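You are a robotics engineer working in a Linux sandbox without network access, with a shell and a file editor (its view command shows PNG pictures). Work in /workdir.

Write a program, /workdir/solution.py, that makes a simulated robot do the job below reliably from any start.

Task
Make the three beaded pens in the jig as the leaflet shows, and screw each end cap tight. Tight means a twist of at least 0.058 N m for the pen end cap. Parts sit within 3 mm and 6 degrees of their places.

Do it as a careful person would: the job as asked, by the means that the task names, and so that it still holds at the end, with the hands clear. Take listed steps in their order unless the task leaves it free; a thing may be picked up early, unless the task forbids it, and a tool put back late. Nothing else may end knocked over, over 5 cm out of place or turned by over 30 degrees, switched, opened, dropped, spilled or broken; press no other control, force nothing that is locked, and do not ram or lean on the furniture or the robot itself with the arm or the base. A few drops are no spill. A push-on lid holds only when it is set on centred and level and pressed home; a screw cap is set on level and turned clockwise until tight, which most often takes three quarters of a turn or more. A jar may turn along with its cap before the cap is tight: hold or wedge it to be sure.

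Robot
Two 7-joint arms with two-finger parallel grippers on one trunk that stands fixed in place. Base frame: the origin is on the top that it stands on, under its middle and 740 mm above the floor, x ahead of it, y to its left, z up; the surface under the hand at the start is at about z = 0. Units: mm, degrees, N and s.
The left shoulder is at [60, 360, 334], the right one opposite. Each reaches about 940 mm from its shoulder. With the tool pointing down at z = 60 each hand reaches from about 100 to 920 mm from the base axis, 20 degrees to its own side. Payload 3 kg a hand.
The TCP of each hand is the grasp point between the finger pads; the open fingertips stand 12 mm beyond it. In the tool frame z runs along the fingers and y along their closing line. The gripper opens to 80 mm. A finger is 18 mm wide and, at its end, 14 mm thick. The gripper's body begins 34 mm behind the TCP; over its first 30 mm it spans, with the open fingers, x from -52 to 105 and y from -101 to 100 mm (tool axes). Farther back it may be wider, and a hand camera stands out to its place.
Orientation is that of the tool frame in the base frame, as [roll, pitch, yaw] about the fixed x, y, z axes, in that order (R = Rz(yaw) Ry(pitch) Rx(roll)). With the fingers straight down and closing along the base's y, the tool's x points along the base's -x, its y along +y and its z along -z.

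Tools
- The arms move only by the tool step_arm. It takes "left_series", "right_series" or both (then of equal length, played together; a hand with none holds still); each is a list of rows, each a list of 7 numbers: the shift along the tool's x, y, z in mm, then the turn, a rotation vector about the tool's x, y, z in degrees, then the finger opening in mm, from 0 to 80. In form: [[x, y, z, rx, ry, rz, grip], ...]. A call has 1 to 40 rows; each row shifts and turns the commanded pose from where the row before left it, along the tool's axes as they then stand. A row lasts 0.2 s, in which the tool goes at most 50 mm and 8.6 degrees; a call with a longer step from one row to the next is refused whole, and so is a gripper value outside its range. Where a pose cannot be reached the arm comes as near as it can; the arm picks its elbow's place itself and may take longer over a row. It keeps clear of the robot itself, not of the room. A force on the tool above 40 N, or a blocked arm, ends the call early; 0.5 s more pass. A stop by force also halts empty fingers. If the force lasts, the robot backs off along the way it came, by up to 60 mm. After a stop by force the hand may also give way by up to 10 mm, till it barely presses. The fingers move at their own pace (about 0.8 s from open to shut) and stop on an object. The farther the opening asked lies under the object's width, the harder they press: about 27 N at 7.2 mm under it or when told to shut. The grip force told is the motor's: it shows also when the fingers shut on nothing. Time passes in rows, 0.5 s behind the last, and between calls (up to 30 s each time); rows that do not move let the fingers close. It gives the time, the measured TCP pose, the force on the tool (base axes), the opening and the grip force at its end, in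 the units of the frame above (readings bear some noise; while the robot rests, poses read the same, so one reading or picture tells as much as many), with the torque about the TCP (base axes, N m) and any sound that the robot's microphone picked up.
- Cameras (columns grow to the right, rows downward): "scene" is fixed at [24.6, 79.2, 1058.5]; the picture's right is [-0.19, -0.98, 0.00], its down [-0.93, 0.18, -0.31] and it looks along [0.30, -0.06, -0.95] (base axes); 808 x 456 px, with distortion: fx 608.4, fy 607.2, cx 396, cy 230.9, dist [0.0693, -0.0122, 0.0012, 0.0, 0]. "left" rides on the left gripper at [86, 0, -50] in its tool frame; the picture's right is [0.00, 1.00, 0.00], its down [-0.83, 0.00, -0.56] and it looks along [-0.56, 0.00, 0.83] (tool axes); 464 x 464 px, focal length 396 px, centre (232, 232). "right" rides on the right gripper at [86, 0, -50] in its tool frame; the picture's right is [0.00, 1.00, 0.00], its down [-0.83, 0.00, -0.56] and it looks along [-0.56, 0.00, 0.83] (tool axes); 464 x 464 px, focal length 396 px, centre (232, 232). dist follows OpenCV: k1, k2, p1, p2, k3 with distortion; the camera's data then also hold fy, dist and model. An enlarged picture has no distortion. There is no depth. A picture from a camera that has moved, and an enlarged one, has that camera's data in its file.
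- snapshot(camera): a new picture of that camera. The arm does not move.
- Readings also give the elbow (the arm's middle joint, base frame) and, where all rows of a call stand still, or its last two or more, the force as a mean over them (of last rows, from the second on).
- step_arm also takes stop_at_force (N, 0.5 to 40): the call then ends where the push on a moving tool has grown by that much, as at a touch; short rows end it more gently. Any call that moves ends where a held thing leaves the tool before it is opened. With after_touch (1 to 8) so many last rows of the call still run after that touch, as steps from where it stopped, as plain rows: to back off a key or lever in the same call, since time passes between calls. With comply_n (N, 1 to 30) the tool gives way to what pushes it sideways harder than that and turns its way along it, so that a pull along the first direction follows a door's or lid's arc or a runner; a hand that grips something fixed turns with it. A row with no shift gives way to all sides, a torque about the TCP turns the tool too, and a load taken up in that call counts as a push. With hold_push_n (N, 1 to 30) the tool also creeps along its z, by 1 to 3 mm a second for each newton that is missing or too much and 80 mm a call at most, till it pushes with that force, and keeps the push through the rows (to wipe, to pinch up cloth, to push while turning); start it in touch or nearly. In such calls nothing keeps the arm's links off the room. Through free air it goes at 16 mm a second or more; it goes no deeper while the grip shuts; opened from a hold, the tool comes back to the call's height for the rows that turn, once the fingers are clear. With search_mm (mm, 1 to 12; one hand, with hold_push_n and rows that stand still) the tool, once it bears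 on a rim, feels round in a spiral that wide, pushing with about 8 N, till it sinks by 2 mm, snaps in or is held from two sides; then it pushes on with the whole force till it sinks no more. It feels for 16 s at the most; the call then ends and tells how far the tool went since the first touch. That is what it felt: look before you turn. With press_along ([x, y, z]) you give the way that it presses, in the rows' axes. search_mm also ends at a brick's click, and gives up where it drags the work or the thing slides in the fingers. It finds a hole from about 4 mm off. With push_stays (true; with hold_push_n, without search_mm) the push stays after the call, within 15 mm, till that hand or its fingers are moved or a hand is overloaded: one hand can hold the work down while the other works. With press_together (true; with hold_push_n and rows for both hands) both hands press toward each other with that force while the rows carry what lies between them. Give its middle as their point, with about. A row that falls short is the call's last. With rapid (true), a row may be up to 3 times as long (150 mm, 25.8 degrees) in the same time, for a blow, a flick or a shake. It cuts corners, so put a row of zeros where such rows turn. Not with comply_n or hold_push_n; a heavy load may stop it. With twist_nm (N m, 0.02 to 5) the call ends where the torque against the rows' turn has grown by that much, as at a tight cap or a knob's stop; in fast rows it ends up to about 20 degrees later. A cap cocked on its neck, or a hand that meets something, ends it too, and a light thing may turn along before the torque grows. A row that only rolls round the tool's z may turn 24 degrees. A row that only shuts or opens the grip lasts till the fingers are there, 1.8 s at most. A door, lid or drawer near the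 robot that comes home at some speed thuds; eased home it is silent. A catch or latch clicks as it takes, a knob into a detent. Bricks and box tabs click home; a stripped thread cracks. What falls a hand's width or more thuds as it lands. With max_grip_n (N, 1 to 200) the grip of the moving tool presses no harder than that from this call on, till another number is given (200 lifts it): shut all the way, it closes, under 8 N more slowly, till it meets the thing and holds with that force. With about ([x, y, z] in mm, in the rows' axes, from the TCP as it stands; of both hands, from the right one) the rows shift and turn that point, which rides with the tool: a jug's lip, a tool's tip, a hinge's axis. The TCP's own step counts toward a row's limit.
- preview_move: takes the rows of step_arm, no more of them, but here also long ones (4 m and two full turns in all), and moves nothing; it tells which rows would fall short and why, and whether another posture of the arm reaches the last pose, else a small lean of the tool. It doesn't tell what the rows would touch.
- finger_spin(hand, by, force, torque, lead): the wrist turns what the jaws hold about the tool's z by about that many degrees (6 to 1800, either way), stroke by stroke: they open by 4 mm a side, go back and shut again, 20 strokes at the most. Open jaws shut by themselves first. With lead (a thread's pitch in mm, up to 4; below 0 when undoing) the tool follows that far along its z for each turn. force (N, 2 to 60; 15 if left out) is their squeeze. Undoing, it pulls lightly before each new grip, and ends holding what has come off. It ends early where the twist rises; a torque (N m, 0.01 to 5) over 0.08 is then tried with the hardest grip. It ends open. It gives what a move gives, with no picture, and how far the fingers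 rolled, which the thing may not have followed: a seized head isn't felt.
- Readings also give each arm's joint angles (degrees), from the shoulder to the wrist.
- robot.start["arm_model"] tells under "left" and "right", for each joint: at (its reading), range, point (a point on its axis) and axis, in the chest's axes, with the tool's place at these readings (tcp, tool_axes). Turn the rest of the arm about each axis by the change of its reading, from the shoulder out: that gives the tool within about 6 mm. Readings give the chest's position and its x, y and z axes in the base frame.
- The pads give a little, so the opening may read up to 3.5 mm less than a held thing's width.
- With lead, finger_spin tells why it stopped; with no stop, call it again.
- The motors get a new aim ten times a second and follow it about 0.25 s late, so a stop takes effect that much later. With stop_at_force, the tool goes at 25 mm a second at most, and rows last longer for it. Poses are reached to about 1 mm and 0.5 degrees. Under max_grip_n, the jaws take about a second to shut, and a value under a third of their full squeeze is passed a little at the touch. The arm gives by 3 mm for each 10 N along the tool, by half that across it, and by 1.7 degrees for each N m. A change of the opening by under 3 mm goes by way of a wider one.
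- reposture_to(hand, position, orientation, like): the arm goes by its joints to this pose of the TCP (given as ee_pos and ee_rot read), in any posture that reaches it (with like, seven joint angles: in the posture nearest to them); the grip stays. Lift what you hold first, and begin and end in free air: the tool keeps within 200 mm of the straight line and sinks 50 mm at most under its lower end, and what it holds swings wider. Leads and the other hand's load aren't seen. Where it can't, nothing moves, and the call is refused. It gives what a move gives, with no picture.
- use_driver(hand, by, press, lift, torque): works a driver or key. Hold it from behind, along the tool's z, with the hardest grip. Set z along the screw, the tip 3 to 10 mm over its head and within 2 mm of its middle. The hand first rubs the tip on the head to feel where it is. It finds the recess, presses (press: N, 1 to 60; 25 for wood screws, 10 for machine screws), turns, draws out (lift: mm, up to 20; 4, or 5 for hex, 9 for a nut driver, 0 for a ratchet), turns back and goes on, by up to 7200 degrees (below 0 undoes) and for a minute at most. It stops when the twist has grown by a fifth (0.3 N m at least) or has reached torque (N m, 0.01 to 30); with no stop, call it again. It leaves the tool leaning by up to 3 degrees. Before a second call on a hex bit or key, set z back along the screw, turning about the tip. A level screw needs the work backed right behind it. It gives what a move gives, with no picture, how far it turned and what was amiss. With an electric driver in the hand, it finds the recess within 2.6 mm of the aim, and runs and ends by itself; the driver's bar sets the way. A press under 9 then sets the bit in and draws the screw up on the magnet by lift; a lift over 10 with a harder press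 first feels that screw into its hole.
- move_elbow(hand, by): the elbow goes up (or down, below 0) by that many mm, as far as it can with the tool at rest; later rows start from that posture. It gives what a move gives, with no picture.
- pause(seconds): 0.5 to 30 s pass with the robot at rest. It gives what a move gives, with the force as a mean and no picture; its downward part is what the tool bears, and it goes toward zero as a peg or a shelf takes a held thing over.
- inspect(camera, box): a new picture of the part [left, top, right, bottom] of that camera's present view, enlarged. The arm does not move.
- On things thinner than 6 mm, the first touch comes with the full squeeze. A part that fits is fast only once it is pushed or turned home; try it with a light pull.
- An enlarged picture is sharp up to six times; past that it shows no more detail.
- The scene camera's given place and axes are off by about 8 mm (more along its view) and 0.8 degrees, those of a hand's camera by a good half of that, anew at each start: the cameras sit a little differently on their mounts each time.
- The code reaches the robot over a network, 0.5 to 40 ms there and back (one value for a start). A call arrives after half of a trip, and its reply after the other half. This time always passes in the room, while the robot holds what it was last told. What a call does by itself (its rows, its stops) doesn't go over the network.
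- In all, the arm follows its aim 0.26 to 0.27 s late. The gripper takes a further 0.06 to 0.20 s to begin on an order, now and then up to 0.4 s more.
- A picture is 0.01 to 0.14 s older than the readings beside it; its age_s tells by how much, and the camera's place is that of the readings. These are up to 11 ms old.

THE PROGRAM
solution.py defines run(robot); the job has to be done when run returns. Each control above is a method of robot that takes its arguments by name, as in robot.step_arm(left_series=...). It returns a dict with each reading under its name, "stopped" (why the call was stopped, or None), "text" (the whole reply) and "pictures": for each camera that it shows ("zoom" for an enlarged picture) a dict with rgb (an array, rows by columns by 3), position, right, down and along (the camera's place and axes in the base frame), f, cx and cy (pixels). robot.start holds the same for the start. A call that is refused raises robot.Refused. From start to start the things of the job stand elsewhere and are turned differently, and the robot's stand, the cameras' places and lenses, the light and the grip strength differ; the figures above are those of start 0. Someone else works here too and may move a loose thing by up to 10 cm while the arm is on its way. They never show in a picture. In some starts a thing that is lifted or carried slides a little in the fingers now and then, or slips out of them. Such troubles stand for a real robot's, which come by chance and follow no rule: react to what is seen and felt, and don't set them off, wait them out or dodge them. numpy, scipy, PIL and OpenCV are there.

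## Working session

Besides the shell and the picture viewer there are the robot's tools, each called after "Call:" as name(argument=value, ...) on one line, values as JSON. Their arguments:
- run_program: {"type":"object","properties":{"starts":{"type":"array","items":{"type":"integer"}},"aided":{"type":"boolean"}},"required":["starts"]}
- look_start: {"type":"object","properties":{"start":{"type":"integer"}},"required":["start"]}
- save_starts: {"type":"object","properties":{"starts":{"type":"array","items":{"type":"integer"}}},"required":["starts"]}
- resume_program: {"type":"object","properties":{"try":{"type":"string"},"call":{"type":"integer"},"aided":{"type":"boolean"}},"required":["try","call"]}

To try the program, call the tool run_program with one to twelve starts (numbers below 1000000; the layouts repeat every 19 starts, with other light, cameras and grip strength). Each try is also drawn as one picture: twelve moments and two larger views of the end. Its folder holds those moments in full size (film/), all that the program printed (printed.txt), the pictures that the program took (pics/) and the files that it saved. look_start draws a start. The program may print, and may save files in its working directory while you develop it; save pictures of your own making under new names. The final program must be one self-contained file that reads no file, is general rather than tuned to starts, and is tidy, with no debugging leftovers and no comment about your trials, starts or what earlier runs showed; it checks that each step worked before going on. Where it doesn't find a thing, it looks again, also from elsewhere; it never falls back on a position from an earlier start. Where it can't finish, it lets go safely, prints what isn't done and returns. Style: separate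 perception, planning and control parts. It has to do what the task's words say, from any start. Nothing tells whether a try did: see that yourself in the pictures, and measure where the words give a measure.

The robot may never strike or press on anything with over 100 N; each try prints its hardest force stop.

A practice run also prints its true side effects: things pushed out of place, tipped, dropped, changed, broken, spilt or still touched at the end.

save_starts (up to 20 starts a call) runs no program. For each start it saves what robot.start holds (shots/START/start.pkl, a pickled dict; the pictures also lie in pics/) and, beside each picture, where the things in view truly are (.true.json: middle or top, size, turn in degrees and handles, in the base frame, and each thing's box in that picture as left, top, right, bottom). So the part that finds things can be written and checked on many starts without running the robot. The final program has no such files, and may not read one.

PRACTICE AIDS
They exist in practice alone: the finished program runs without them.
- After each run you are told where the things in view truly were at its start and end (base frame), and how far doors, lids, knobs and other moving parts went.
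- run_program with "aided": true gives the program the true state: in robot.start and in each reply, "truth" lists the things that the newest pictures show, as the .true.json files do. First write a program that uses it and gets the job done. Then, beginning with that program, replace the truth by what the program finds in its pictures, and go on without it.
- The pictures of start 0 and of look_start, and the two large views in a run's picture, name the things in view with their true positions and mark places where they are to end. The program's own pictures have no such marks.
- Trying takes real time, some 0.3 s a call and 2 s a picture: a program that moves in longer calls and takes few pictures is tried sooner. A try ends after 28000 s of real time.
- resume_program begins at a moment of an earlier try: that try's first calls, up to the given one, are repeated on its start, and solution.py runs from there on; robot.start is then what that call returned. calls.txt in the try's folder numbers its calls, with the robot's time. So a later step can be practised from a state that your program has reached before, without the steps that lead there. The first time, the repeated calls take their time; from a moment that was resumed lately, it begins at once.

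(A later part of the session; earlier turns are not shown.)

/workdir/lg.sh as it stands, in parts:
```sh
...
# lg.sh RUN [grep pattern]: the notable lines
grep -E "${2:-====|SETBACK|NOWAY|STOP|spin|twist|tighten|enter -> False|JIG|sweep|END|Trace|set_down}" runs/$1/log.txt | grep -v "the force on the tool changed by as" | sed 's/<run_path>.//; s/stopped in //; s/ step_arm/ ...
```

Call:
run_program(starts=[85,86,87,88,89,90,91,92,93,94], aided=true)

```text
start 85: the program ran to its end; ended at 1844 s after 1156 calls; force stops 0; side effects: none; picture: runs/030_start85/film.png
truly, at the start (base frame, mm): pen beading jig middle [224.0, -1.0, 24.0], turned 152.0 degrees; pink pen barrel middle [380.0, -275.0, 77.0], turned -90.0 degrees; round green bead middle [474.0, 299.0, 7.0], turned -79.0 degrees; daisy bead middle [318.0, 168.0, 13.0], turned -45.0 degrees; round pink bead middle [401.0, 86.0, 7.0], turned -81.0 degrees; teal pen barrel middle [380.0, -335.0, 77.0], turned -90.0 degrees; round orange bead middle [259.0, 148.0, 15.0], turned 120.0 degrees; wooden barrel bead middle [218.0, 135.0, 11.0], turned 149.0 degrees; round blue bead middle [482.0, 237.0, 8.0], turned 134.0 degrees; black pen barrel middle [380.0, -215.0, 77.0], turned -90.0 degrees; round red bead middle [358.0, -12.0, 7.0], turned -38.0 degrees; gold lantern bead middle [329.0, 368.0, 10.0], turned 12.0 degrees; round purple bead middle [425.0, 153.0, 15.0], turned -176.0 degrees; pen end cap middle [337.0, -117.0, 8.0], turned -21.0 degrees; pen end cap middle [325.0, -305.0, 16.0], turned -99.0 degrees; beaded pen leaflet middle [567.0, -60.0, 133.0], turned -92.0 degrees
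truly, at the end (base frame, mm): pen beading jig middle [224.0, -1.0, 24.0], turned 152.0 degrees; pink pen barrel middle [273.0, -36.0, 81.0], turned 32.0 degrees; round green bead middle [272.0, -37.0, 99.0], turned -141.0 degrees; daisy bead middle [272.0, -36.0, 118.0], turned 152.0 degrees; round pink bead middle [272.0, -36.0, 136.0], turned -154.0 degrees; teal pen barrel middle [220.0, -8.0, 81.0], turned 31.0 degrees; round orange bead middle [220.0, -9.0, 99.0], turned 57.0 degrees; wooden barrel bead middle [220.0, -7.0, 118.0], turned 80.0 degrees; round blue bead middle [220.0, -7.0, 136.0], turned 80.0 degrees; black pen barrel middle [166.0, 22.0, 81.0], turned 31.0 degrees; round red bead middle [167.0, 22.0, 99.0], turned 21.0 degrees; gold lantern bead middle [165.0, 23.0, 118.0], turned -29.0 degrees; round purple bead middle [165.0, 23.0, 136.0], turned 81.0 degrees; pen end cap middle [272.0, -36.0, 151.0], turned -68.0 degrees; pen end cap middle [165.0, 23.0, 151.0], turned -140.0 degrees; pen end cap middle [220.0, -8.0, 151.0], turned 94.0 degrees

start 86: the program ran to its end; ended at 2696 s after 1460 calls; force stops 0; side effects: none; picture: runs/030_start86/film.png
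truly, at the start (base frame, mm): pen beading jig middle [239.0, -139.0, 24.0], turned 139.0 degrees; pink pen barrel middle [330.0, -375.0, 77.0], turned -90.0 degrees; round green bead middle [381.0, -13.0, 8.0], turned -168.0 degrees; daisy bead middle [260.0, 135.0, 19.0], turned 96.0 degrees; round pink bead middle [308.0, 166.0, 15.0], turned 6.0 degrees; teal pen barrel middle [330.0, -435.0, 77.0], turned -90.0 degrees; round orange bead middle [225.0, 289.0, 7.0], turned -123.0 degrees; wooden barrel bead middle [312.0, 199.0, 19.0], turned -103.0 degrees; round blue bead middle [150.0, 256.0, 7.0], turned -115.0 degrees; black pen barrel middle [330.0, -315.0, 77.0], turned -90.0 degrees; round red bead middle [364.0, 151.0, 15.0], turned 112.0 degrees; gold lantern bead middle [150.0, 61.0, 10.0], turned -75.0 degrees; round purple bead middle [375.0, -187.0, 7.0], turned 84.0 degrees; pen end cap middle [371.0, -54.0, 8.0], turned 68.0 degrees; pen end cap middle [240.0, -375.0, 16.0], turned -90.0 degrees; pen end cap middle [379.0, -496.0, 7.0], turned 58.0 degrees
truly, at the end (base frame, mm): pen beading jig middle [239.0, -139.0, 24.0], turned 139.0 degrees; pink pen barrel middle [281.0, -185.0, 81.0], turned -41.0 degrees; round green bead middle [204.0, -263.0, 8.0], turned -33.0 degrees; daisy bead middle [260.0, 135.0, 19.0], turned 96.0 degrees; round pink bead middle [308.0, 166.0, 15.0], turned 6.0 degrees; teal pen barrel middle [234.0, -145.0, 81.0], turned -42.0 degrees; round orange bead middle [234.0, -145.0, 99.0], turned -56.0 degrees; wooden barrel bead middle [235.0, -145.0, 118.0], turned -48.0 degrees; round blue bead middle [235.0, -145.0, 136.0], turned -63.0 degrees; black pen barrel middle [187.0, -106.0, 81.0], turned -41.0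 degrees; round red bead middle [186.0, -105.0, 99.0], turned 177.0 degrees; gold lantern bead middle [186.0, -106.0, 118.0], turned -82.0 degrees; round purple bead middle [185.0, -106.0, 136.0], turned 25.0 degrees; pen end cap middle [234.0, -145.0, 151.0], turned -19.0 degrees; pen end cap middle [247.0, -372.0, 16.0], turned -90.0 degrees; pen end cap middle [184.0, -106.0, 151.0], turned -139.0 degrees

start 87: the program ran to its end; ended at 1729 s after 1116 calls; force stops 0; side effects: none; picture: runs/030_start87/film.png
truly, at the start (base frame, mm): pen beading jig middle [335.0, -40.0, 24.0], turned -90.0 degrees; pink pen barrel middle [380.0, -275.0, 77.0], turned -90.0 degrees; round green bead middle [237.0, 82.0, 7.0], turned 14.0 degrees; daisy bead middle [219.0, 300.0, 11.0], turned -165.0 degrees; round pink bead middle [279.0, 368.0, 7.0], turned -37.0 degrees; teal pen barrel middle [380.0, -335.0, 77.0], turned -90.0 degrees; round orange bead middle [193.0, 240.0, 7.0], turned 79.0 degrees; wooden barrel bead middle [421.0, 146.0, 19.0], turned 61.0 degrees; round blue bead middle [218.0, 151.0, 7.0], turned -159.0 degrees; black pen barrel middle [380.0, -215.0, 77.0], turned -90.0 degrees; round red bead middle [203.0, 24.0, 7.0], turned 159.0 degrees; gold lantern bead middle [181.0, 202.0, 11.0], turned 115.0 degrees; round purple bead middle [361.0, 103.0, 15.0], turned -143.0 degrees; pen end cap middle [243.0, -35.0, 8.0], turned 100.0 degrees; pen end cap middle [311.0, -302.0, 16.0], turned -155.0 degrees; pen end cap middle [507.0, -470.0, 8.0], turned 146.0 degrees
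truly, at the end (base frame, mm): pen beading jig middle [335.0, -40.0, 24.0], turned -90.0 degrees; pink pen barrel middle [344.0, 20.0, 81.0], turned -31.0 degrees; round green bead middle [345.0, 20.0, 99.0], turned 77.0 degrees; daisy bead middle [345.0, 21.0, 118.0], turned -92.0 degrees; round pink bead middle [345.0, 21.0, 136.0], turned -100.0 degrees; teal pen barrel middle [343.0, -38.0, 81.0], turned 30.0 degrees; round orange bead middle [343.0, -38.0, 99.0], turned 23.0 degrees; wooden barrel bead middle [343.0, -37.0, 118.0], turned 113.0 degrees; round blue bead middle [343.0, -37.0, 136.0], turned 141.0 degrees; black pen barrel middle [343.0, -98.0, 81.0], turned -150.0 degrees; round red bead middle [343.0, -97.0, 99.0], turned 101.0 degrees; gold lantern bead middle [343.0, -97.0, 118.0], turned 47.0 degrees; round purple bead middle [344.0, -97.0, 136.0], turned 159.0 degrees; pen end cap middle [343.0, -36.0, 151.0], turned 149.0 degrees; pen end cap middle [344.0, -96.0, 151.0], turned -111.0 degrees; pen end cap middle [345.0, 20.0, 151.0], turned -174.0 degrees

start 88: the program ran to its end; ended at 1279 s after 1076 calls; force stops 0; side effects: none; picture: runs/030_start88/film.png
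truly, at the start (base frame, mm): pen beading jig middle [241.0, 42.0, 24.0], turned 1.0 degrees; pink pen barrel middle [380.0, -225.0, 77.0], turned -90.0 degrees; round green bead middle [332.0, 134.0, 7.0], turned -21.0 degrees; daisy bead middle [451.0, 319.0, 11.0], turned 35.0 degrees; round pink bead middle [249.0, 204.0, 15.0], turned -49.0 degrees; teal pen barrel middle [380.0, -285.0, 77.0], turned -90.0 degrees; round orange bead middle [367.0, 245.0, 15.0], turned 163.0 degrees; wooden barrel bead middle [261.0, 287.0, 19.0], turned -97.0 degrees; round blue bead middle [306.0, 376.0, 15.0], turned -22.0 degrees; black pen barrel middle [380.0, -165.0, 77.0], turned -90.0 degrees; round red bead middle [383.0, 67.0, 7.0], turned -76.0 degrees; gold lantern bead middle [390.0, 109.0, 11.0], turned -87.0 degrees; round purple bead middle [261.0, 402.0, 7.0], turned -161.0 degrees; pen end cap middle [364.0, -42.0, 8.0], turned 85.0 degrees; pen end cap middle [247.0, -217.0, 16.0], turned 104.0 degrees; pen end cap middle [145.0, -183.0, 8.0], turned -73.0 degrees
truly, at the end (base frame, mm): pen beading jig middle [241.0, 42.0, 24.0], turned 1.0 degrees; pink pen barrel middle [181.0, 50.0, 81.0], turned 1.0 degrees; round green bead middle [180.0, 50.0, 99.0], turned -96.0 degrees; daisy bead middle [180.0, 49.0, 118.0], turned -180.0 degrees; round orange bead middle [241.0, 50.0, 99.0], turned 105.0 degrees; round red bead middle [301.0, 52.0, 99.0], turned -16.0 degrees; gold lantern bead middle [302.0, 50.0, 118.0], turned -44.0 degrees; round purple bead middle [262.0, 401.0, 7.0], turned -162.0 degrees; pen end cap middle [364.0, -42.0, 8.0], turned 85.0 degrees; pen end cap middle [145.0, -183.0, 8.0], turned -73.0 degrees; round yellow bead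 middle [395.0, 349.0, 20.0], turned -90.0 degrees; bead peg board middle [335.0, 265.0, 13.0], turned -90.0 degrees

start 89: the program ran to its end; ended at 2128 s after 1382 calls; force stops 0; side effects: none; picture: runs/030_start89/film.png
truly, at the start (base frame, mm): pen beading jig middle [335.0, -90.0, 24.0], turned -90.0 degrees; pink pen barrel middle [380.0, -325.0, 77.0], turned -90.0 degrees; round green bead middle [315.0, 326.0, 7.0], turned -66.0 degrees; daisy bead middle [253.0, -17.0, 11.0], turned 14.0 degrees; round pink bead middle [453.0, 233.0, 8.0], turned 136.0 degrees; teal pen barrel middle [380.0, -385.0, 77.0], turned -90.0 degrees; round orange bead middle [201.0, 307.0, 7.0], turned 85.0 degrees; wooden barrel bead middle [376.0, 196.0, 19.0], turned -141.0 degrees; round blue bead middle [401.0, 100.0, 15.0], turned 107.0 degrees; black pen barrel middle [380.0, -265.0, 77.0], turned -90.0 degrees; round red bead middle [205.0, 87.0, 7.0], turned 98.0 degrees; gold lantern bead middle [382.0, 305.0, 11.0], turned 9.0 degrees; round purple bead middle [330.0, 195.0, 21.0], turned -110.0 degrees; pen end cap middle [176.0, -164.0, 8.0], turned -38.0 degrees; pen end cap middle [126.0, -254.0, 8.0], turned -171.0 degrees; pen end cap middle [323.0, -397.0, 16.0], turned 39.0 degrees
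truly, at the end (base frame, mm): pen beading jig middle [335.0, -90.0, 24.0], turned -90.0 degrees; pink pen barrel middle [344.0, -29.0, 81.0], turned 30.0 degrees; round green bead middle [344.0, -28.0, 99.0], turned -132.0 degrees; daisy bead middle [344.0, -28.0, 118.0], turned 87.0 degrees; round pink bead middle [345.0, -28.0, 136.0], turned -116.0 degrees; teal pen barrel middle [344.0, -90.0, 81.0], turned 29.0 degrees; round orange bead middle [344.0, -90.0, 99.0], turned 23.0 degrees; wooden barrel bead middle [345.0, -90.0, 118.0], turned 156.0 degrees; round blue bead middle [345.0, -90.0, 136.0], turned 44.0 degrees; black pen barrel middle [343.0, -151.0, 81.0], turned -30.0 degrees; round red bead middle [343.0, -151.0, 99.0], turned 34.0 degrees; gold lantern bead middle [343.0, -151.0, 118.0], turned -47.0 degrees; round purple bead middle [343.0, -151.0, 136.0], turned -165.0 degrees; pen end cap middle [344.0, -28.0, 151.0], turned 2.0 degrees; pen end cap middle [344.0, -90.0, 151.0], turned -104.0 degrees; pen end cap middle [343.0, -151.0, 151.0], turned 74.0 degrees

start 90: the program ran to its end; ended at 1910 s after 1191 calls; force stops 0; side effects: none; picture: runs/030_start90/film.png
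truly, at the start (base frame, mm): pen beading jig middle [307.0, -77.0, 24.0], turned -174.0 degrees; pink pen barrel middle [380.0, -275.0, 77.0], turned -90.0 degrees; round green bead middle [491.0, 202.0, 7.0], turned 54.0 degrees; daisy bead middle [296.0, 354.0, 11.0], turned -63.0 degrees; round pink bead middle [210.0, 35.0, 7.0], turned 169.0 degrees; teal pen barrel middle [380.0, -335.0, 77.0], turned -90.0 degrees; round orange bead middle [311.0, 263.0, 15.0], turned 77.0 degrees; wooden barrel bead middle [251.0, 30.0, 11.0], turned 131.0 degrees; round blue bead middle [207.0, 344.0, 7.0], turned 115.0 degrees; black pen barrel middle [380.0, -215.0, 77.0], turned -90.0 degrees; round red bead middle [337.0, 30.0, 8.0], turned -33.0 degrees; gold lantern bead middle [382.0, 356.0, 11.0], turned -27.0 degrees; round purple bead middle [220.0, 234.0, 7.0], turned -136.0 degrees; pen end cap middle [193.0, -162.0, 8.0], turned 77.0 degrees; pen end cap middle [318.0, -316.0, 16.0], turned -64.0 degrees; pen end cap middle [308.0, -412.0, 8.0], turned -172.0 degrees
truly, at the end (base frame, mm): pen beading jig middle [307.0, -77.0, 24.0], turned -175.0 degrees; pink pen barrel middle [366.0, -79.0, 81.0], turned 5.0 degrees; round green bead middle [366.0, -78.0, 99.0], turned -5.0 degrees; round pink bead middle [365.0, -79.0, 136.0], turned -134.0 degrees; teal pen barrel middle [308.0, -85.0, 81.0], turned 4.0 degrees; wooden barrel bead middle [308.0, -86.0, 118.0], turned 62.0 degrees; black pen barrel middle [248.0, -91.0, 81.0], turned 0.0 degrees; round red bead middle [248.0, -91.0, 99.0], turned -43.0 degrees; gold lantern bead middle [249.0, -90.0, 118.0], turned -90.0 degrees; round purple bead middle [249.0, -90.0, 136.0], turned 157.0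 degrees; pen end cap middle [365.0, -78.0, 151.0], turned 26.0 degrees; pen end cap middle [308.0, -85.0, 151.0], turned -27.0 degrees; pen end cap middle [248.0, -91.0, 151.0], turned -120.0 degrees

start 91: the program ran to its end; ended at 1926 s after 1215 calls; force stops 0; side effects: none; picture: runs/030_start91/film.png
truly, at the start (base frame, mm): pen beading jig middle [335.0, 60.0, 24.0], turned -90.0 degrees; pink pen barrel middle [380.0, -175.0, 77.0], turned -90.0 degrees; round green bead middle [282.0, 320.0, 15.0], turned -104.0 degrees; daisy bead middle [346.0, 225.0, 19.0], turned -99.0 degrees; round pink bead middle [334.0, 182.0, 7.0], turned -13.0 degrees; teal pen barrel middle [380.0, -235.0, 77.0], turned -90.0 degrees; round orange bead middle [244.0, 343.0, 15.0], turned -45.0 degrees; wooden barrel bead middle [446.0, 427.0, 11.0], turned -46.0 degrees; round blue bead middle [207.0, 469.0, 7.0], turned 84.0 degrees; black pen barrel middle [380.0, -115.0, 77.0], turned -90.0 degrees; round red bead middle [377.0, 471.0, 7.0], turned -141.0 degrees; gold lantern bead middle [415.0, 105.0, 11.0], turned -115.0 degrees; round purple bead middle [252.0, 90.0, 7.0], turned -19.0 degrees; pen end cap middle [176.0, -50.0, 8.0], turned 18.0 degrees; round yellow bead middle [395.0, 399.0, 20.0], turned -90.0 degrees; beaded pen leaflet middle [574.0, 32.0, 133.0], turned -98.0 degrees
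truly, at the end (base frame, mm): pen beading jig middle [335.0, 60.0, 24.0], turned -90.0 degrees; pink pen barrel middle [343.0, 120.0, 81.0], turned 30.0 degrees; round green bead middle [343.0, 121.0, 99.0], turned -165.0 degrees; daisy bead middle [344.0, 120.0, 118.0], turned -92.0 degrees; round pink bead middle [344.0, 121.0, 136.0], turned 49.0 degrees; teal pen barrel middle [343.0, 60.0, 81.0], turned -151.0 degrees; round orange bead middle [343.0, 61.0, 99.0], turned -106.0 degrees; wooden barrel bead middle [343.0, 61.0, 118.0], turned -109.0 degrees; round blue bead middle [343.0, 61.0, 136.0], turned 7.0 degrees; black pen barrel middle [343.0, 1.0, 81.0], turned 30.0 degrees; round red bead middle [343.0, 1.0, 99.0], turned 157.0 degrees; gold lantern bead middle [342.0, 2.0, 118.0], turned -46.0 degrees; round purple bead middle [343.0, 2.0, 136.0], turned 38.0 degrees; pen end cap middle [344.0, 120.0, 151.0], turned -45.0 degrees; pen end cap middle [343.0, 2.0, 151.0], turned -64.0 degrees; pen end cap middle [343.0, 60.0, 151.0], turned 80.0 degrees

start 92: the program ran to its end; ended at 4315 s after 3225 calls; force stops 0; side effects: none; picture: runs/030_start92/film.png
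truly, at the start (base frame, mm): pen beading jig middle [335.0, -140.0, 24.0], turned -90.0 degrees; pink pen barrel middle [380.0, -375.0, 77.0], turned -90.0 degrees; round green bead middle [184.0, -110.0, 7.0], turned 154.0 degrees; daisy bead middle [206.0, 210.0, 11.0], turned -73.0 degrees; round pink bead middle [383.0, 19.0, 15.0], turned -172.0 degrees; teal pen barrel middle [380.0, -435.0, 77.0], turned -90.0 degrees; round orange bead middle [199.0, 50.0, 7.0], turned -75.0 degrees; wooden barrel bead middle [220.0, 6.0, 11.0], turned 31.0 degrees; round blue bead middle [241.0, 174.0, 15.0], turned -170.0 degrees; black pen barrel middle [380.0, -315.0, 77.0], turned -90.0 degrees; round red bead middle [224.0, -170.0, 7.0], turned -115.0 degrees; gold lantern bead middle [458.0, 175.0, 11.0], turned 70.0 degrees; round purple bead middle [362.0, 196.0, 15.0], turned 36.0 degrees; pen end cap middle [201.0, -298.0, 6.0], turned -89.0 degrees; pen end cap middle [247.0, -417.0, 16.0], turned -41.0 degrees; beaded pen leaflet middle [557.0, -143.0, 133.0], turned -90.0 degrees
truly, at the end (base frame, mm): pen end cap middle [201.0, -298.0, 6.0], turned -89.0 degrees; round black bead middle [275.0, 87.0, 20.0], turned -90.0 degrees; pen barrel board middle [335.0, -375.0, 19.0], turned -90.0 degrees

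start 93: the program ran to its end; ended at 2404 s after 1560 calls; force stops 0; side effects: none; picture: runs/030_start93/film.png
truly, at the start (base frame, mm): pen beading jig middle [335.0, -90.0, 24.0], turned -90.0 degrees; pink pen barrel middle [380.0, -325.0, 77.0], turned -90.0 degrees; round green bead middle [192.0, -35.0, 7.0], turned -33.0 degrees; daisy bead middle [260.0, 303.0, 11.0], turned 172.0 degrees; round pink bead middle [413.0, 5.0, 8.0], turned -131.0 degrees; teal pen barrel middle [380.0, -385.0, 77.0], turned -90.0 degrees; round orange bead middle [462.0, 200.0, 8.0], turned -45.0 degrees; wooden barrel bead middle [368.0, 320.0, 11.0], turned 95.0 degrees; round blue bead middle [252.0, -68.0, 7.0], turned 151.0 degrees; black pen barrel middle [380.0, -265.0, 77.0], turned -90.0 degrees; round red bead middle [231.0, -11.0, 7.0], turned 133.0 degrees; gold lantern bead middle [300.0, 220.0, 19.0], turned 61.0 degrees; round purple bead middle [225.0, 143.0, 7.0], turned 114.0 degrees; pen end cap middle [330.0, -244.0, 16.0], turned -15.0 degrees; pen end cap middle [192.0, -374.0, 8.0], turned 93.0 degrees; pen end cap middle [293.0, -545.0, 8.0], turned -110.0 degrees
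truly, at the end (base frame, mm): pen beading jig middle [335.0, -90.0, 24.0], turned -90.0 degrees; pink pen barrel middle [343.0, -30.0, 81.0], turned 29.0 degrees; daisy bead middle [342.0, -29.0, 118.0], turned 90.0 degrees; round pink bead middle [342.0, -29.0, 136.0], turned -114.0 degrees; teal pen barrel middle [343.0, -90.0, 81.0], turned 29.0 degrees; wooden barrel bead middle [344.0, -91.0, 118.0], turned 42.0 degrees; round blue bead middle [344.0, -91.0, 136.0], turned 87.0 degrees; black pen barrel middle [342.0, -150.0, 81.0], turned -151.0 degrees; round red bead middle [342.0, -151.0, 99.0], turned -172.0 degrees; gold lantern bead middle [342.0, -150.0, 118.0], turned -2.0 degrees; round purple bead middle [342.0, -150.0, 136.0], turned 51.0 degrees; pen end cap middle [343.0, -90.0, 151.0], turned 23.0 degrees; pen end cap middle [342.0, -150.0, 151.0], turned 135.0 degrees; pen end cap middle [343.0, -29.0, 151.0], turned -53.0 degrees

start 94: the program ran to its end; ended at 2035 s after 1297 calls; force stops 0; side effects: none; picture: runs/030_start94/film.png
truly, at the start (base frame, mm): pen beading jig middle [335.0, 60.0, 24.0], turned -90.0 degrees; pink pen barrel middle [380.0, -175.0, 77.0], turned -90.0 degrees; round green bead middle [260.0, 394.0, 20.0], turned -95.0 degrees; daisy bead middle [425.0, 113.0, 11.0], turned -102.0 degrees; round pink bead middle [258.0, 31.0, 7.0], turned 171.0 degrees; teal pen barrel middle [380.0, -235.0, 77.0], turned -90.0 degrees; round orange bead middle [406.0, 449.0, 8.0], turned -137.0 degrees; wooden barrel bead middle [330.0, 239.0, 19.0], turned -105.0 degrees; round blue bead middle [411.0, 298.0, 15.0], turned -129.0 degrees; black pen barrel middle [380.0, -115.0, 77.0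], turned -90.0 degrees; round red bead middle [452.0, 393.0, 7.0], turned 54.0 degrees; gold lantern bead middle [187.0, 44.0, 11.0], turned -54.0 degrees; round purple bead middle [359.0, 276.0, 15.0], turned -11.0 degrees; pen end cap middle [314.0, -79.0, 16.0], turned 95.0 degrees; pen end cap middle [150.0, -124.0, 8.0], turned 125.0 degrees; pen end cap middle [173.0, -224.0, 8.0], turned -129.0 degrees
truly, at the end (base frame, mm): pen beading jig middle [335.0, 60.0, 24.0], turned -90.0 degrees; pink pen barrel middle [343.0, 119.0, 81.0], turned -30.0 degrees; round green bead middle [343.0, 119.0, 99.0], turned -139.0 degrees; daisy bead middle [343.0, 119.0, 118.0], turned 88.0 degrees; round pink bead middle [344.0, 119.0, 136.0], turned 108.0 degrees; teal pen barrel middle [343.0, 60.0, 81.0], turned -155.0 degrees; round orange bead middle [342.0, 60.0, 99.0], turned -85.0 degrees; wooden barrel bead middle [342.0, 59.0, 118.0], turned -101.0 degrees; round blue bead middle [342.0, 60.0, 136.0], turned 168.0 degrees; black pen barrel middle [343.0, -2.0, 81.0], turned -30.0 degrees; round red bead middle [343.0, -2.0, 99.0], turned 2.0 degrees; gold lantern bead middle [343.0, -3.0, 118.0], turned -91.0 degrees; round purple bead middle [343.0, -4.0, 136.0], turned -49.0 degrees; pen end cap middle [342.0, -4.0, 151.0], turned 32.0 degrees; pen end cap middle [343.0, 119.0, 151.0], turned 167.0 degrees; pen end cap middle [342.0, 60.0, 151.0], turned -91.0 degrees
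```

```bash
cd /workdir; for s in 85 86 87 88 89 90 91 92 93 94; do echo "== $s: $(grep -v '^ *$' runs/030_start$s/printed.txt | cut -c1-260 | uniq -c | tr '\n' '|' | cut -c1-900) $(tail -1 runs/030_start$s/log.txt)"; done
```

```text
== 85:       1 The three pens are made and their caps are tight.|  958  1844 END real 2659 cpu 207
== 86:       1 green round bead: it is not seen on its pen|     10 green round bead: no way to grip it was found|      3 blue round bead: the arm was stopped on its way|      1 chrome end cap: the arm was stopped on its way|      1 Not done: the green round bead is not on the pink pen; the white daisy bead is not on the pink pen; the pink round bead is not on the pink pen; the chrome end cap is not on the pink pen| 1177  2696 END real 3204 cpu 489
== 87:       1 The three pens are made and their caps are tight.|  926  1729 END real 2460 cpu 192
== 88:       1 purple round bead: the black barrel is not seen in its socket|     11 purple round bead: the robot refused: row 1 steps farther than a row can; nothing moved|     24 chrome end cap: the robot refused: row 1 steps farther than a row can; nothing moved|      1 380.0), 15.0)])|      1     ~~~~~~~~^^^^^^^^^^^^^^^^^^^^^^^^^^^^^^^^^^^^^^^^^^^^^^^^^^^^^^^^^^^^^^^^^^^^^^^^^^^^^^^^^^^^^^^^^^^^^^^^^^^^^^^^^^^|      1   File "solution.py", line 1692, in play|      1     reply = self.call("step_arm", **{f"{self.name}_series": self.rows(part, self.opening)}, **options)|      1   File "solution.py", line 2476, in _call2|      1     r = _call(self, control, **k); _D['calls'] += 1; _D['t'] = r.get('time', _D['t'])|      1   File "solution.py", line 1631, in call|      1     raise Setback(f"the robot refused: {refusal}") from None|      1 <run_path>.Setback: the robot refused: row 1 steps farther  673  1279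 END real 1811 cpu 231
== 89:       1 blue round bead: it is no longer where it was seen|      1 chrome end cap: the fingers met something|      1 chrome end cap: no way to grip it was found|      1 The three pens are made and their caps are tight.| 1085  2128 END real 2956 cpu 254
== 90:       1 The three pens are made and their caps are tight.|  987  1910 END real 2586 cpu 196
== 91:       1 The three pens are made and their caps are tight.| 1012  1926 END real 2629 cpu 208
== 92:       1 gold lantern bead: it is no longer where it was seen|      1 chrome end cap: the arm was stopped on its way|      1 chrome end cap: the robot refused: it found no way there; nothing moved|      1 chrome end cap: the arm was stopped on its way|      1 chrome end cap: the robot refused: it found no way there; nothing moved|      1 chrome end cap: the arm was stopped on its way|      1 chrome end cap: the robot refused: it found no way there; nothing moved|      1 chrome end cap: the arm was stopped on its way|      1 on.py", line 1795, in fine_views|      1     quarters = [self.picture([x, y, x + half, y + half]) for y, x in product((0, half), repeat=2)]|      1                 ~~~~~~~~~~~~^^^^^^^^^^^^^^^^^^^^^^^^^^^^|      1   File "solution.py", line 1784, in picture|      1     picture = self.call("inspect", camera=self.name, box=[int(side) for side in box])["pictures"]["zoom"]| 2151  4315 END real 5400 cpu 906
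== 93:       1 white daisy bead: the arm was stopped on its way|      1 chrome end cap: the arm was stopped on its way|      1 chrome end cap: the fingers met something|      1 chrome end cap: the arm was stopped on its way|      1 The three pens are made and their caps are tight.| 1237  2404 END real 3209 cpu 319
== 94:       1 orange round bead: it slipped out of the fingers|      1 brown wooden bead: it slipped out of the fingers|      1 The three pens are made and their caps are tight.| 1077  2035 END real 2749 cpu 241
```

```bash
cd /workdir && grep -n -m1 SETBACK runs/030_start88/log.txt; N=$(grep -n -m1 SETBACK runs/030_start88/log.txt | cut -d: -f1); sed -n "$((N-22)),$((N+6))p" runs/030_start88/log.txt | grep -v "changed by as much" | cut -c1-220
```

```text
295: 599  1030 recover SETBACK <run_path>.Setback: the black barrel is not seen in its socket
 599  1030   NOWAY right [258.6 401.2 203.7] yaw 75 tilt 0 -> [282.5 102.1 310.4] yaw 0 tilt 34 [ 60  60  33  50 -29  76  10]
 599  1030   NOWAY right [258.6 401.2 203.7] yaw 75 tilt 0 -> [234.7  68.1 311.3] yaw 80 tilt 20 [ 60  60  33  50 -29  76  10]
 599  1030   NOWAY right [258.6 401.2 203.7] yaw 75 tilt 0 -> [201.4  87.8 310.4] yaw 200 tilt 34 [ 60  60  33  50 -29  76  10]
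 599  1030   NOWAY right [258.6 401.2 203.7] yaw 75 tilt 0 -> [223.4  72.2 311.3] yaw 60 tilt 20 [ 60  60  33  50 -29  76  10]
 599  1030   NOWAY right [258.6 401.2 203.7] yaw 75 tilt 0 -> [280.   87.8 310.4] yaw -20 tilt 34 [ 60  60  33  50 -29  76  10]
 599  1030   NOWAY right [258.6 401.2 203.7] yaw 75 tilt 0 -> [246.7  68.1 311.3] yaw 100 tilt 20 [ 60  60  33  50 -29  76  10]
 599  1030   NOWAY right [258.6 401.2 203.7] yaw 75 tilt 0 -> [208.7  75.2 310.4] yaw 220 tilt 34 [ 60  60  33  50 -29  76  10]
 599  1030   NOWAY right [258.6 401.2 203.7] yaw 75 tilt 0 -> [214.3  79.9 311.3] yaw 40 tilt 20 [ 60  60  33  50 -29  76  10]
 599  1030   NOWAY right [258.6 401.2 203.7] yaw 75 tilt 0 -> [258.   72.2 311.3] yaw 120 tilt 20 [ 60  60  33  50 -29  76  10]
 599  1030   NOWAY right [258.6 401.2 203.7] yaw 75 tilt 0 -> [248.   23.3 310.4] yaw 80 tilt 34 [ 60  60  33  50 -29  76  10]
 599  1030   NOWAY right [258.6 401.2 203.7] yaw 75 tilt 0 -> [261.6  18.3 310.4] yaw 60 tilt 34 [ 60  60  33  50 -29  76  10]
 599  1030   NOWAY right [258.6 401.2 203.7] yaw 75 tilt 0 -> [272.7   9.  310.4] yaw 40 tilt 34 [ 60  60  33  50 -29  76  10]
 599  1030   NOWAY right [258.6 401.2 203.7] yaw 75 tilt 0 -> [280.   -3.6 310.4] yaw 20 tilt 34 [ 60  60  33  50 -29  76  10]
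 599  1030   NOWAY right [258.6 401.2 203.7] yaw 75 tilt 0 -> [233.4  23.3 310.4] yaw 100 tilt 34 [ 60  60  33  50 -29  76  10]
 599  1030   NOWAY right [258.6 401.2 203.7] yaw 75 tilt 0 -> [282.5 -17.9 310.4] yaw 0 tilt 34 [ 60  60  33  50 -29  76  10]
 599  1030   NOWAY right [258.6 401.2 203.7] yaw 75 tilt 0 -> [234.7 -51.9 311.3] yaw 80 tilt 20 [ 60  60  33  50 -29  76  10]
 599  1030   NOWAY right [258.6 401.2 203.7] yaw 75 tilt 0 -> [280.  -32.2 310.4] yaw -20 tilt 34 [ 60  60  33  50 -29  76  10]
 599  1030   NOWAY right [258.6 401.2 203.7] yaw 75 tilt 0 -> [223.4 -47.8 311.3] yaw 60 tilt 20 [ 60  60  33  50 -29  76  10]
 599  1030   NOWAY right [258.6 401.2 203.7] yaw 75 tilt 0 -> [246.7 -51.9 311.3] yaw 100 tilt 20 [ 60  60  33  50 -29  76  10]
 599  1030   NOWAY right [258.6 401.2 203.7] yaw 75 tilt 0 -> [214.3 -40.1 311.3] yaw 40 tilt 20 [ 60  60  33  50 -29  76  10]
 599  1030   NOWAY right [258.6 401.2 203.7] yaw 75 tilt 0 -> [258.  -47.8 311.3] yaw 120 tilt 20 [ 60  60  33  50 -29  76  10]
 599  1030  refind ->  [240.7  42.1  -0. ] lean 0.0 yaw 0.8 sup 0.62
 599  1030 recover SETBACK <run_path>.Setback: the black barrel is not seen in its socket
 601  1044   NOWAY right [258.6 401.2 203.7] yaw 75 tilt 0 -> [289.8 -75.   35.1] yaw 90 tilt 0 [ 60  60  33  50 -29  76  10]
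 601  1044   NOWAY right [258.6 401.2 203.7] yaw 75 tilt 0 -> [289.8 -75.2  35.1] yaw 120 tilt 0 [ 60  60  33  50 -29  76  10]
 601  1044   NOWAY right [258.6 401.2 203.7] yaw 75 tilt 0 -> [289.8 -74.9  35.1] yaw 60 tilt 0 [ 60  60  33  50 -29  76  10]
 601  1044   NOWAY right [258.6 401.2 203.7] yaw 75 tilt 0 -> [289.9 -75.2  35.1] yaw 150 tilt 0 [ 60  60  33  50 -29  76  10]
 601  1044   NOWAY right [258.6 401.2 203.7] yaw 75 tilt 0 -> [289.8 -74.8  35.1] yaw 30 tilt 0 [ 60  60  33  50 -29  76  10]
 601  1044   NOWAY right [258.6 401.2 203.7] yaw 75 tilt 0 -> [290.2 -75.2  35.1] yaw 210 tilt 0 [ 60  60  33  50 -29  76  10]
```

```bash
cd /workdir && N=$(grep -n -m1 SETBACK runs/030_start86/log.txt | cut -d: -f1); sed -n "$((N-17)),$((N+12))p" runs/030_start86/log.txt | cut -c1-220;  grep -B3 -A1 "stopped on its way" runs/030_start86/log.txt | grep -E "STOP|SETB|appr" | sed 's/stopped in//' | cut -c1-330
```

```text
 332   560   STOP right step_arm stopped in row 10 (right hand): the force on the tool changed by as much as was asked; the commanded pose now lies on the row's line, as far along as  {} [ 284.6 -185.5  160.5] F [0.9, 0.
 340   569   STOP right step_arm stopped in row 10 (right hand): the force on the tool changed by as much as was asked; the commanded pose now lies on the row's line, as far along as  {} [ 283.1 -185.2  160.2] F [0.2, 0.
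 349   580   STOP right step_arm stopped in row 2 (right hand): the force on the tool changed by as much as was asked; the commanded pose now lies on the row's line, as far along as t {} [ 282.4 -186.1  160. ] F [0.0, 0.
 357   588   STOP right step_arm stopped in row 5 (right hand): the force on the tool changed by as much as was asked; the commanded pose now lies on the row's line, as far along as t {} [ 283.1 -187.1  165.7] F [0.2, -0
 365   597   STOP right step_arm stopped in row 6 (right hand): the force on the tool changed by as much as was asked; the commanded pose now lies on the row's line, as far along as t {} [ 284.9 -187.   166. ] F [0.6, 0.
 366   598  enter -> False [ 1.6 -1.  38.2] F [0.5, 0.4, 0.6]
 370   604   #71 measure_barrel 0.7s 2v barrel [ 279.5 -183.9   81.3] lean 0.3 yaw -131.9 sup 0.69 tip [ 279.8 -184.1  150.3] <pink barrel err [0.5 0.1 0.3] yaw -40 tilt 0>
 371   604   #72 measure_load 0.2s sup 0.59 at [-1.9 -0.1 13.9] axis [-33   0 -94] moved [-2.6 -0.1  8.5] <green bead err [-0.4  1.7 -1.5] yaw -179 tilt 128>
 373   609   #73 measure_load 0.2s sup 0.51 at [ 2.5 -0.2 10.9] axis [-73   0 -69] moved [ 1.8 -0.2  5.4] <green bead err [ 3.6 -0.5  1.1] yaw -112 tilt 89>
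 375   612   #74 measure_load 0.2s sup 0.57 at [ 4.3 -0.2  8.8] axis [-55   0 -83] moved [ 3.6 -0.2  3.4] <green bead err [ 5.8 -2.5 -0.6] yaw -115 tilt 62>
 377   614   #75 measure_load 0.2s sup 0.55 at [3.7 0.2 9.8] axis [-72  -1 -70] moved [3.  0.2 4.4] <green bead err [ 4.7 -2.8  0.4] yaw -121 tilt 74>
 377   614 enter goal [ 280.7 -184.8  132. ] yaw 150 tilt -33 mouth [ 279.8 -184.1  150.3]
 385   624   STOP right step_arm stopped in row 3 (right hand): the force on the tool changed by as much as was asked; the commanded pose now lies on the row's line, as far along as t {} [ 281.3 -183.9  159. ] F [-0.9, -
 390   633  enter -> True [1.1 0.8 1.2] F [-0.3, 0.6, 0.6]
 394   638   #76 measure_seat 0.1s round bead 1v  [ 281.2 -183.5   97.5] lean 12.6 yaw 23.9 sup 0.25 over -2.2 <pink barrel err [ 0.2  1.5 16.5] yaw -41 tilt 2>
 396   642   #77 measure_seat 0.1s round bead 2v  [ 281.3 -183.6   97.8] lean 12.7 yaw 24.8 sup 0.18 over -2.0 <pink barrel err [ 0.3  1.4 16.8] yaw -41 tilt 2>
 398   645   #78 measure_seat 0.2s round bead 3v  [ 280.8 -183.3   97.2] lean 13.2 yaw 24.0 sup 0.16 over -2.6 <pink barrel err [-0.2  1.7 16.2] yaw -41 tilt 2>
 398   645 recover SETBACK <run_path>.Setback: it is not seen on its pen
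 405   669   #79 measure_barrel 0.9s 2v barrel [ 281.5 -184.9   80.8] lean 2.3 yaw -129.6 sup 0.71 tip [ 283.9 -186.3  149.7] <pink barrel err [ 0.5  0.1 -0.2] yaw -41 tilt 2>
 407   672   #80 measure_seat 0.1s round bead 1v  [ 283.7 -183.8   97.1] lean 0.6 yaw 1.2 sup 0.11 over -2.1 <pink barrel err [ 2.7  1.2 16.1] yaw -41 tilt 2>
 409   677   #81 measure_seat 0.1s round bead 2v  [ 280.4 -183.9   96.3] lean 1.0 yaw 0.0 sup 0.13 over -2.9 <pink barrel err [-0.6  1.1 15.3] yaw -41 tilt 2>
 411   681   #82 measure_seat 0.2s round bead 3v  [ 280.4 -183.8   96.9] lean 1.0 yaw 1.9 sup 0.12 over -2.4 <pink barrel err [-0.6  1.2 15.9] yaw -41 tilt 2>
 411   681 look_round SEARCH [ 279.5 -183.9   81.3]
 429   690   #83 find_small_parts 5.8s rou0.66(204,-263) end0.42(204,-73)
 436   726   #84 measure_part 0.7s 2v round bead [ 204.8 -263.2    7.1] lean 80.6 yaw -42.8 sup 0.78 hsv [150.8800048828125, 0.5, 0.7900000214576721] <green bead err [ 0.8 -0.2 -0.9] yaw -33 tilt 81>
 438   730   #85 measure_part 1.1s 3v round bead [ 204.8 -263.1    7.3] lean 80.8 yaw -42.4 sup 0.76 hsv [150.2899932861328, 0.5099999904632568, 0.7799999713897705] <green bead err [ 0.8 -0.1 -0.7] yaw -33 tilt 81>
 438   730   NOWAY left [ 257.9 -232.1  177.9] yaw -150 tilt -20 -> [ 205.  -260.1   38.7] yaw -95 tilt 0 [  8  49  66 111 -32  48 -64]
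 438   730 recover SETBACK <run_path>.Setback: no way to grip it was found
 446   782   #86 measure_part 0.8s 2v round bead [ 204.7 -263.     6.7] lean 81.4 yaw -39.0 sup 0.77 hsv [150.75, 0.5, 0.7799999713897705] <green bead err [ 0.7  0.  -1.3] yaw -33 tilt 81>
 448   786   #87 measure_part 1.0s 3v round bead [ 204.6 -263.     6.8] lean 82.1 yaw -40.8 sup 0.75 hsv [149.39999389648438, 0.5099999904632568, 0.7599999904632568] <green bead err [ 0.6 -0.  -1.2] yaw -33 tilt 81>
 714  1667   STOP right step_arm  {'right hand out of reach, approached as far as the arm can': "row 20 (row 20: the arm would meet the robot's body; short by 10.0 mm and 0.0 degrees)"} [148.5 256.4  87.9] F [-0.4, -0.1, 1.0] q [ 59  33  23 122  23  10 -65]
 714  1667 recover SETBACK <run_path>.Setback: the arm was stopped on its way
 716  1671   STOP right step_arm  {'right hand out of reach, approached as far as the arm can': 'row 6 (row 6: the arm would meet the other arm; short by 7.0 mm and 0.0 degrees)'} [149.5 256.3 189.3] F [0.4, -0.3, -1.0] q [ 58  19  23 124  21  22 -60]
 721  1684   STOP right step_arm  {'right hand out of reach, approached as far as the arm can': "row 12 (row 12: the arm would meet the robot's body; short by 16.0 mm and 0.0 degrees)"} [150.7 257.   84.1] F [0.3, -0.5, 0.0] q [ 43  41  36 111   3  35 -96]
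 721  1684 recover SETBACK <run_path>.Setback: the arm was stopped on its way
 723  1689   STOP right step_arm  {'right hand out of reach, approached as far as the arm can': 'row 7 (row 7: the arm would meet the other arm; short by 7.0 mm and 0.0 degrees)'} [152.4 253.7 192.9] F [-1.1, -1.0, -0.2] q [ 33  31  47 112   3  46 -92]
 728  1708  approach -> right [150.1 256.   16.3] yaw 120 tilt -24 cost 6.9 direct True at [ 3.4 -0.   8.5] q [ 53  41  27 121   3   5 -52]
 744  1724   STOP right step_arm  {'right hand out of reach, approached as far as the arm can': "row 1 (row 1: the arm would meet the robot's body; short by 4.0 mm and 0.0 degrees)"} [149.9 257.6  22.5] F [0.2, 0.4, -1.1] q [ 54  44  26 120   2   3 -52]
 744  1724 recover SETBACK <run_path>.Setback: the arm was stopped on its way
 747  1731   STOP right step_arm  {'right hand out of reach, approached as far as the arm can': 'row 10 (row 10: the arm would meet the other arm; short by 8.0 mm and 0.0 degrees)'} [151.3 256.7 190. ] F [-0.5, 0.3, -0.1] q [ 45  22  36 124  10  21 -52]
 993  2277   STOP left step_arm  {'left hand out of reach, approached as far as the arm can': 'row 1 (row 1: the arm would meet the other arm; short by 4.0 mm and 0.0 degrees)'} [ 251.1 -377.    59.7] F [0.2, 0.3, 0.0] q [ 41  82  67  62 -71  74 -36]
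 993  2277 recover SETBACK <run_path>.Setback: the arm was stopped on its way
 994  2278   STOP left step_arm  {'left hand out of reach, approached as far as the arm can': 'row 1 (row 1: the arm would meet the other arm; short by 10.0 mm and 0.0 degrees)'} [ 251.  -377.    59.7] F [-0.1, -0.1, 0.7] q [ 41  82  67  62 -71  74 -36]
```

```bash
cd /workdir && N=$(grep -n -m1 SETBACK runs/030_start88/log.txt | cut -d: -f1); head -$N runs/030_start88/log.txt | grep -v "changed by as much" | awk '/NOWAY/{n++; if(n>3) next} {print}' | tail -14 | cut -c1-220; grep -v NOWAY runs/030_start88/log.txt | awk '$1>=599' | grep -v "row 1 steps" | head -12 | cut -c1-250; grep -A14 Traceback runs/030_start88/log.txt | tail -14 | grep -E "File|Setback" | cut -c1-150
```

```text
 576   962 fit ======== purple round bead -> black  real 1377 cpu 135
 580   972   #118 measure_part 1.3s 2v round bead [260.4 402.4   7.1] lean 0.0 yaw 4.1 sup 0.74 hsv [272.9700012207031, 0.5699999928474426, 0.6299999952316284] <purple bead err [-0.6  0.4  0.1] yaw -161 tilt 0>
 581   980  approach -> right [260.4 402.4  13.7] yaw 75 tilt 0 cost 5.1 direct True at [0.  0.  6.6] q [ 67  72  17  48 -18  62   6]
 585   982   #119 measure_again 0.0s sup 0.77 moved [ 0.5 -0.2  0. ] tip [ 0.5 -0.2  0. ] <purple bead err [-0.1  0.2  0.1] yaw -161 tilt 0>
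 597   996   #120 measure_load 0.2s sup 0.71 at [-0.1 -0.2  7.3] axis [   0    0 -100] moved [ 0.  -0.2 -0.4] <purple bead err [-0.2 -0.1 -0.1] yaw -161 tilt 0>
 597   996  pick -> width 15.4 of 16.5 F 21.4
 597   996   NOWAY right [258.6 401.2  41.1] yaw 75 tilt 0 -> [300.6  51.  195. ] yaw 75 tilt 0 [ 67  71  17  49 -18  62   6]
 597   996   NOWAY right [258.6 401.2  41.1] yaw 75 tilt 0 -> [300.6  51.  195. ] yaw 95 tilt 0 [ 67  71  17  49 -18  62   6]
 597   996   NOWAY right [258.6 401.2  41.1] yaw 75 tilt 0 -> [300.6  51.  195. ] yaw 55 tilt 0 [ 67  71  17  49 -18  62   6]
 597   996 refind REFIND 2
 598  1011  refind ->  [240.7  42.1  -0. ] lean 0.0 yaw 0.8 sup 0.62
 598  1011 refind REFIND 2
 599  1030  refind ->  [240.7  42.1  -0. ] lean 0.0 yaw 0.8 sup 0.62
 599  1030 recover SETBACK <run_path>.Setback: the black barrel is not seen in its socket
 599  1030  refind ->  [240.7  42.1  -0. ] lean 0.0 yaw 0.8 sup 0.62
 599  1030 recover SETBACK <run_path>.Setback: the black barrel is not seen in its socket
 602  1050   STOP right step_arm  {'heard': 'thud'} [261.6 401.1 201.1] F [-0.7, 0.8, -1.0] q [ 60  60  33  50 -29  76  10]
 603  1052 look_round SEARCH [261.7 401.1 200.2]
 605  1058 sweep_table (0, 0, 0)
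 607  1063 sweep_table (0, 0, 0)
 609  1069 sweep_table (0, 0, 0)
 611  1074 sweep_table (0, 0, 0)
 613  1080 sweep_table (0, 0, 0)
 615  1086 sweep_table (0, 0, 0)
 617  1091 sweep_table (0, 0, 0)
 619  1097 sweep_table (0, 0, 0)
  File "solution.py", line 2559, in run
  File "solution.py", line 2457, in run
  File "solution.py", line 1843, in park
  File "solution.py", line 1692, in play
  File "solution.py", line 2476, in _call2
  File "solution.py", line 1631, in call
```

```bash
cd /workdir && awk '$1>=295 && $1<=332' runs/030_start86/log.txt | grep -v "changed by as much" | cut -c1-220; echo; N=$(grep -n -m1 "stopped on its way" runs/030_start92/log.txt | cut -d: -f1); sed -n "$((N-6)),$((N+14))p" runs/030_start92/log.txt | sed 's/, approached as far as the arm can//' | cut -c1-260
```

```text
 298   515   #65 measure_load 0.2s sup 0.56 at [ 0.7 -0.2 12.2] axis [-77  -1 -64] moved [-0.  -0.2  6.7] <green bead err [ 0.6 -0.5  0.6] yaw -153 tilt 98>
 298   515  pick -> width 14.1 of 16.5 F 17.8
 302   522   #66 measure_barrel 0.7s 2v barrel [ 279.3 -183.7   80.7] lean 0.1 yaw -132.0 sup 0.72 tip [ 279.4 -183.8  149.7] <pink barrel err [ 0.3  0.3 -0.3] yaw -40 tilt 0>
 303   522   #67 measure_load 0.2s sup 0.55 at [ 3.2 -0.1 10.9] axis [-75  -2 -67] moved [ 2.5 -0.1  5.4] <green bead err [ 3.4 -2.   0.3] yaw -125 tilt 79>
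 305   526   #68 measure_load 0.2s sup 0.43 at [4.4 0.3 9. ] axis [-51   0 -86] moved [3.7 0.3 3.5] <green bead err [ 5.9 -3.4 -1.4] yaw -111 tilt 51>
 307   528   #69 measure_load 0.2s sup 0.50 at [ 3.5 -0.2 10.2] axis [-73   0 -69] moved [ 2.8 -0.2  4.8] <green bead err [ 5.  -2.   0.9] yaw -118 tilt 68>
 309   531   #70 measure_load 0.2s sup 0.49 at [ 4.3 -0.1  8.9] axis [-54   0 -84] moved [ 3.6 -0.1  3.4] <green bead err [ 5.7 -2.9 -0.3] yaw -111 tilt 52>
 309   531 enter goal [ 283.7 -186.4  131.3] yaw 150 tilt -47 mouth [ 279.4 -183.8  149.7]

1211  2186   NOWAY left [ 96.9 125.  310.4] yaw 0 tilt 34 -> [-117.2  259.    90.9] yaw -120 tilt 40 [  4 -66  43 159  50 115  19]
1211  2186   NOWAY left [ 96.9 125.  310.4] yaw 0 tilt 34 -> [-136.   274.8   90.9] yaw -140 tilt 40 [  4 -66  43 159  50 115  19]
1211  2186   NOWAY left [ 96.9 125.  310.4] yaw 0 tilt 34 -> [-148.3  296.    90.9] yaw -160 tilt 40 [  4 -66  43 159  50 115  19]
1215  2203   #180 measure_part 2.0s 2v None <pink barrel err [-424.8  400.2  -74.3] yaw 30 tilt 0>
1217  2211   #181 measure_part 2.9s 3v None <black bead err [-356.8  233.2  -13.3] yaw -90 tilt 0>
1218  2220   STOP left step_arm  {'left hand out of reach': "row 23 (row 23: the arm would meet the robot's body; short by 22.0 mm and 8.0 degrees)"} [-40.6 116.7 473.8] F [0.2, 0.0, -0.2] q [  64  -45   21  133   28  115 -151]
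1218  2220 recover SETBACK <run_path>.Setback: the arm was stopped on its way
1225  2242   #182 measure_part 1.9s 2v None <pink barrel err [-423.8  476.1  -76.3] yaw 30 tilt 0>
1227  2249   #183 measure_part 2.7s 3v None <pink barrel err [-423.8  476.1  -76.3] yaw 30 tilt 0>
1227  2249 sweep_table (0, 0, 0)
1303  2332   #184 find_small_parts 17.6s rou0.59(274,87) woo0.44(364,-147) woo0.43(366,-54) rou0.42(307,-191) woo0.41(304,-226)
1308  2370   #185 measure_part 2.1s 2v None <black barrel err [-39.4 -25.9 -63.9] yaw 30 tilt 0>
1310  2377   #186 measure_part 3.2s 3v None <black barrel err [-39.4 -25.9 -63.9] yaw 30 tilt 0>
1316  2404   #187 measure_part 2.7s 2v None <pink barrel err [ 23.   26.1 -70.2] yaw 30 tilt 0>
1318  2410   #188 measure_part 3.2s 3v None <pink barrel err [ 23.   26.1 -70.2] yaw 30 tilt 0>
1324  2438   #189 measure_part 4.3s 2v None <teal barrel err [ 20.8  -6.7 -60.5] yaw -31 tilt 1>
1326  2446   #190 measure_part 7.7s 3v None <teal barrel err [ 20.8  -6.7 -60.5] yaw -31 tilt 1>
1333  2479   #191 measure_part 1.8s 2v None <black barrel err [-36.3   8.8 -65. ] yaw 30 tilt 0>
1335  2485   #192 measure_part 2.9s 3v None <black barrel err [-36.3   8.8 -65. ] yaw 30 tilt 0>
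1365  2509   #193 find_small_parts 3.4s end0.43(-83,323) end0.43(-78,396) dai0.42(-28,427)
1366  2519   NOWAY left [500. 590. 450.] yaw 10 tilt 0 -> [-107.   256.9   91.6] yaw -110 tilt 40 [-81 -18  47 114  13  79 -28]
```

```bash
cd /workdir && grep -m1 find_small_parts runs/030_start92/log.txt | cut -c1-420; N=$(grep -n "chrome end cap ->" runs/030_start92/log.txt | tail -1 | cut -d: -f1); sed -n "$N,$((N+22))p" runs/030_start92/log.txt | grep -v NOWAY | cut -c1-200;  awk '$1>=280 && $1<=297' runs/030_start86/log.txt | grep -v "changed by as much" | cut -c1-220
```

```text
  77    80   #3 find_small_parts 20.2s woo0.81(220,5) rou0.75(183,-111) lan0.72(459,174) rou0.72(383,18) rou0.71(199,49) rou0.70(223,-171) rou0.70(395,198) rou0.66(275,86) rou0.61(241,173) dai0.58(206,209) end0.57(246,-418) rou0.57(362,195) end0.52(277,-468)
 920  1652 fit ======== chrome end cap -> black  real 2254 cpu 191
 924  1659   #161 measure_part 0.7s 2v round bead [274.1  86.8  20.2] lean 0.0 yaw -0.3 sup 0.75 hsv [25.0, 0.4000000059604645, 0.05999999865889549] <black bead err [-0.9 -0.2  0.2] yaw -90 tilt 0>
 924  1659 sweep_table (0, 0, 0)
 998  1735   #162 find_small_parts 29.0s woo0.53(275,86) woo0.45(303,-191) woo0.42(303,-226)
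1003  1787   #163 measure_part 2.2s 2v None <black barrel err [-39.8 -26.2 -63.5] yaw 30 tilt 0>
1005  1793   #164 measure_part 3.2s 3v None <black barrel err [-39.8 -26.2 -63.5] yaw 30 tilt 0>
1011  1821   #165 measure_part 1.5s 2v None <black barrel err [-39.7   9.1 -65.3] yaw 30 tilt 0>
1013  1826   #166 measure_part 1.9s 3v None <black barrel err [-39.7   9.1 -65.3] yaw 30 tilt 0>
1043  1851   #167 find_small_parts 2.9s end0.47(-82,320) dai0.44(-27,428) end0.43(-80,396)
1049  1884   #168 measure_part 2.2s 2v None <pink barrel err [-425.1  399.9  -74.2] yaw 30 tilt 0>
1051  1889   #169 measure_part 3.3s 3v None <pink barrel err [-425.1  399.9  -74.2] yaw 30 tilt 0>
1057  1922   #170 measure_part 1.9s 2v None <pink barrel err [-422.5  476.2  -73.7] yaw 30 tilt 0>
1059  1930   #171 measure_part 2.9s 3v None <pink barrel err [-422.5  476.2  -73.7] yaw 30 tilt 0>
1090  1962   #172 find_small_parts 4.3s end0.52(-83,-324) woo0.44(733,-613) end0.44(-80,-400)
 280   497  approach -> right [303.1 -42.9  13.7] yaw 128 tilt 0 cost 2.7 direct True at [0.  0.  5.7] q [ 61  17  -6 154  10   9 -83]
 286   501   #64 measure_again 0.0s sup 0.91 moved [0.1 0.1 0. ] tip [0.1 0.1 0. ] <green bead err [0.2 0.2 0. ] yaw -127 tilt 45>
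```

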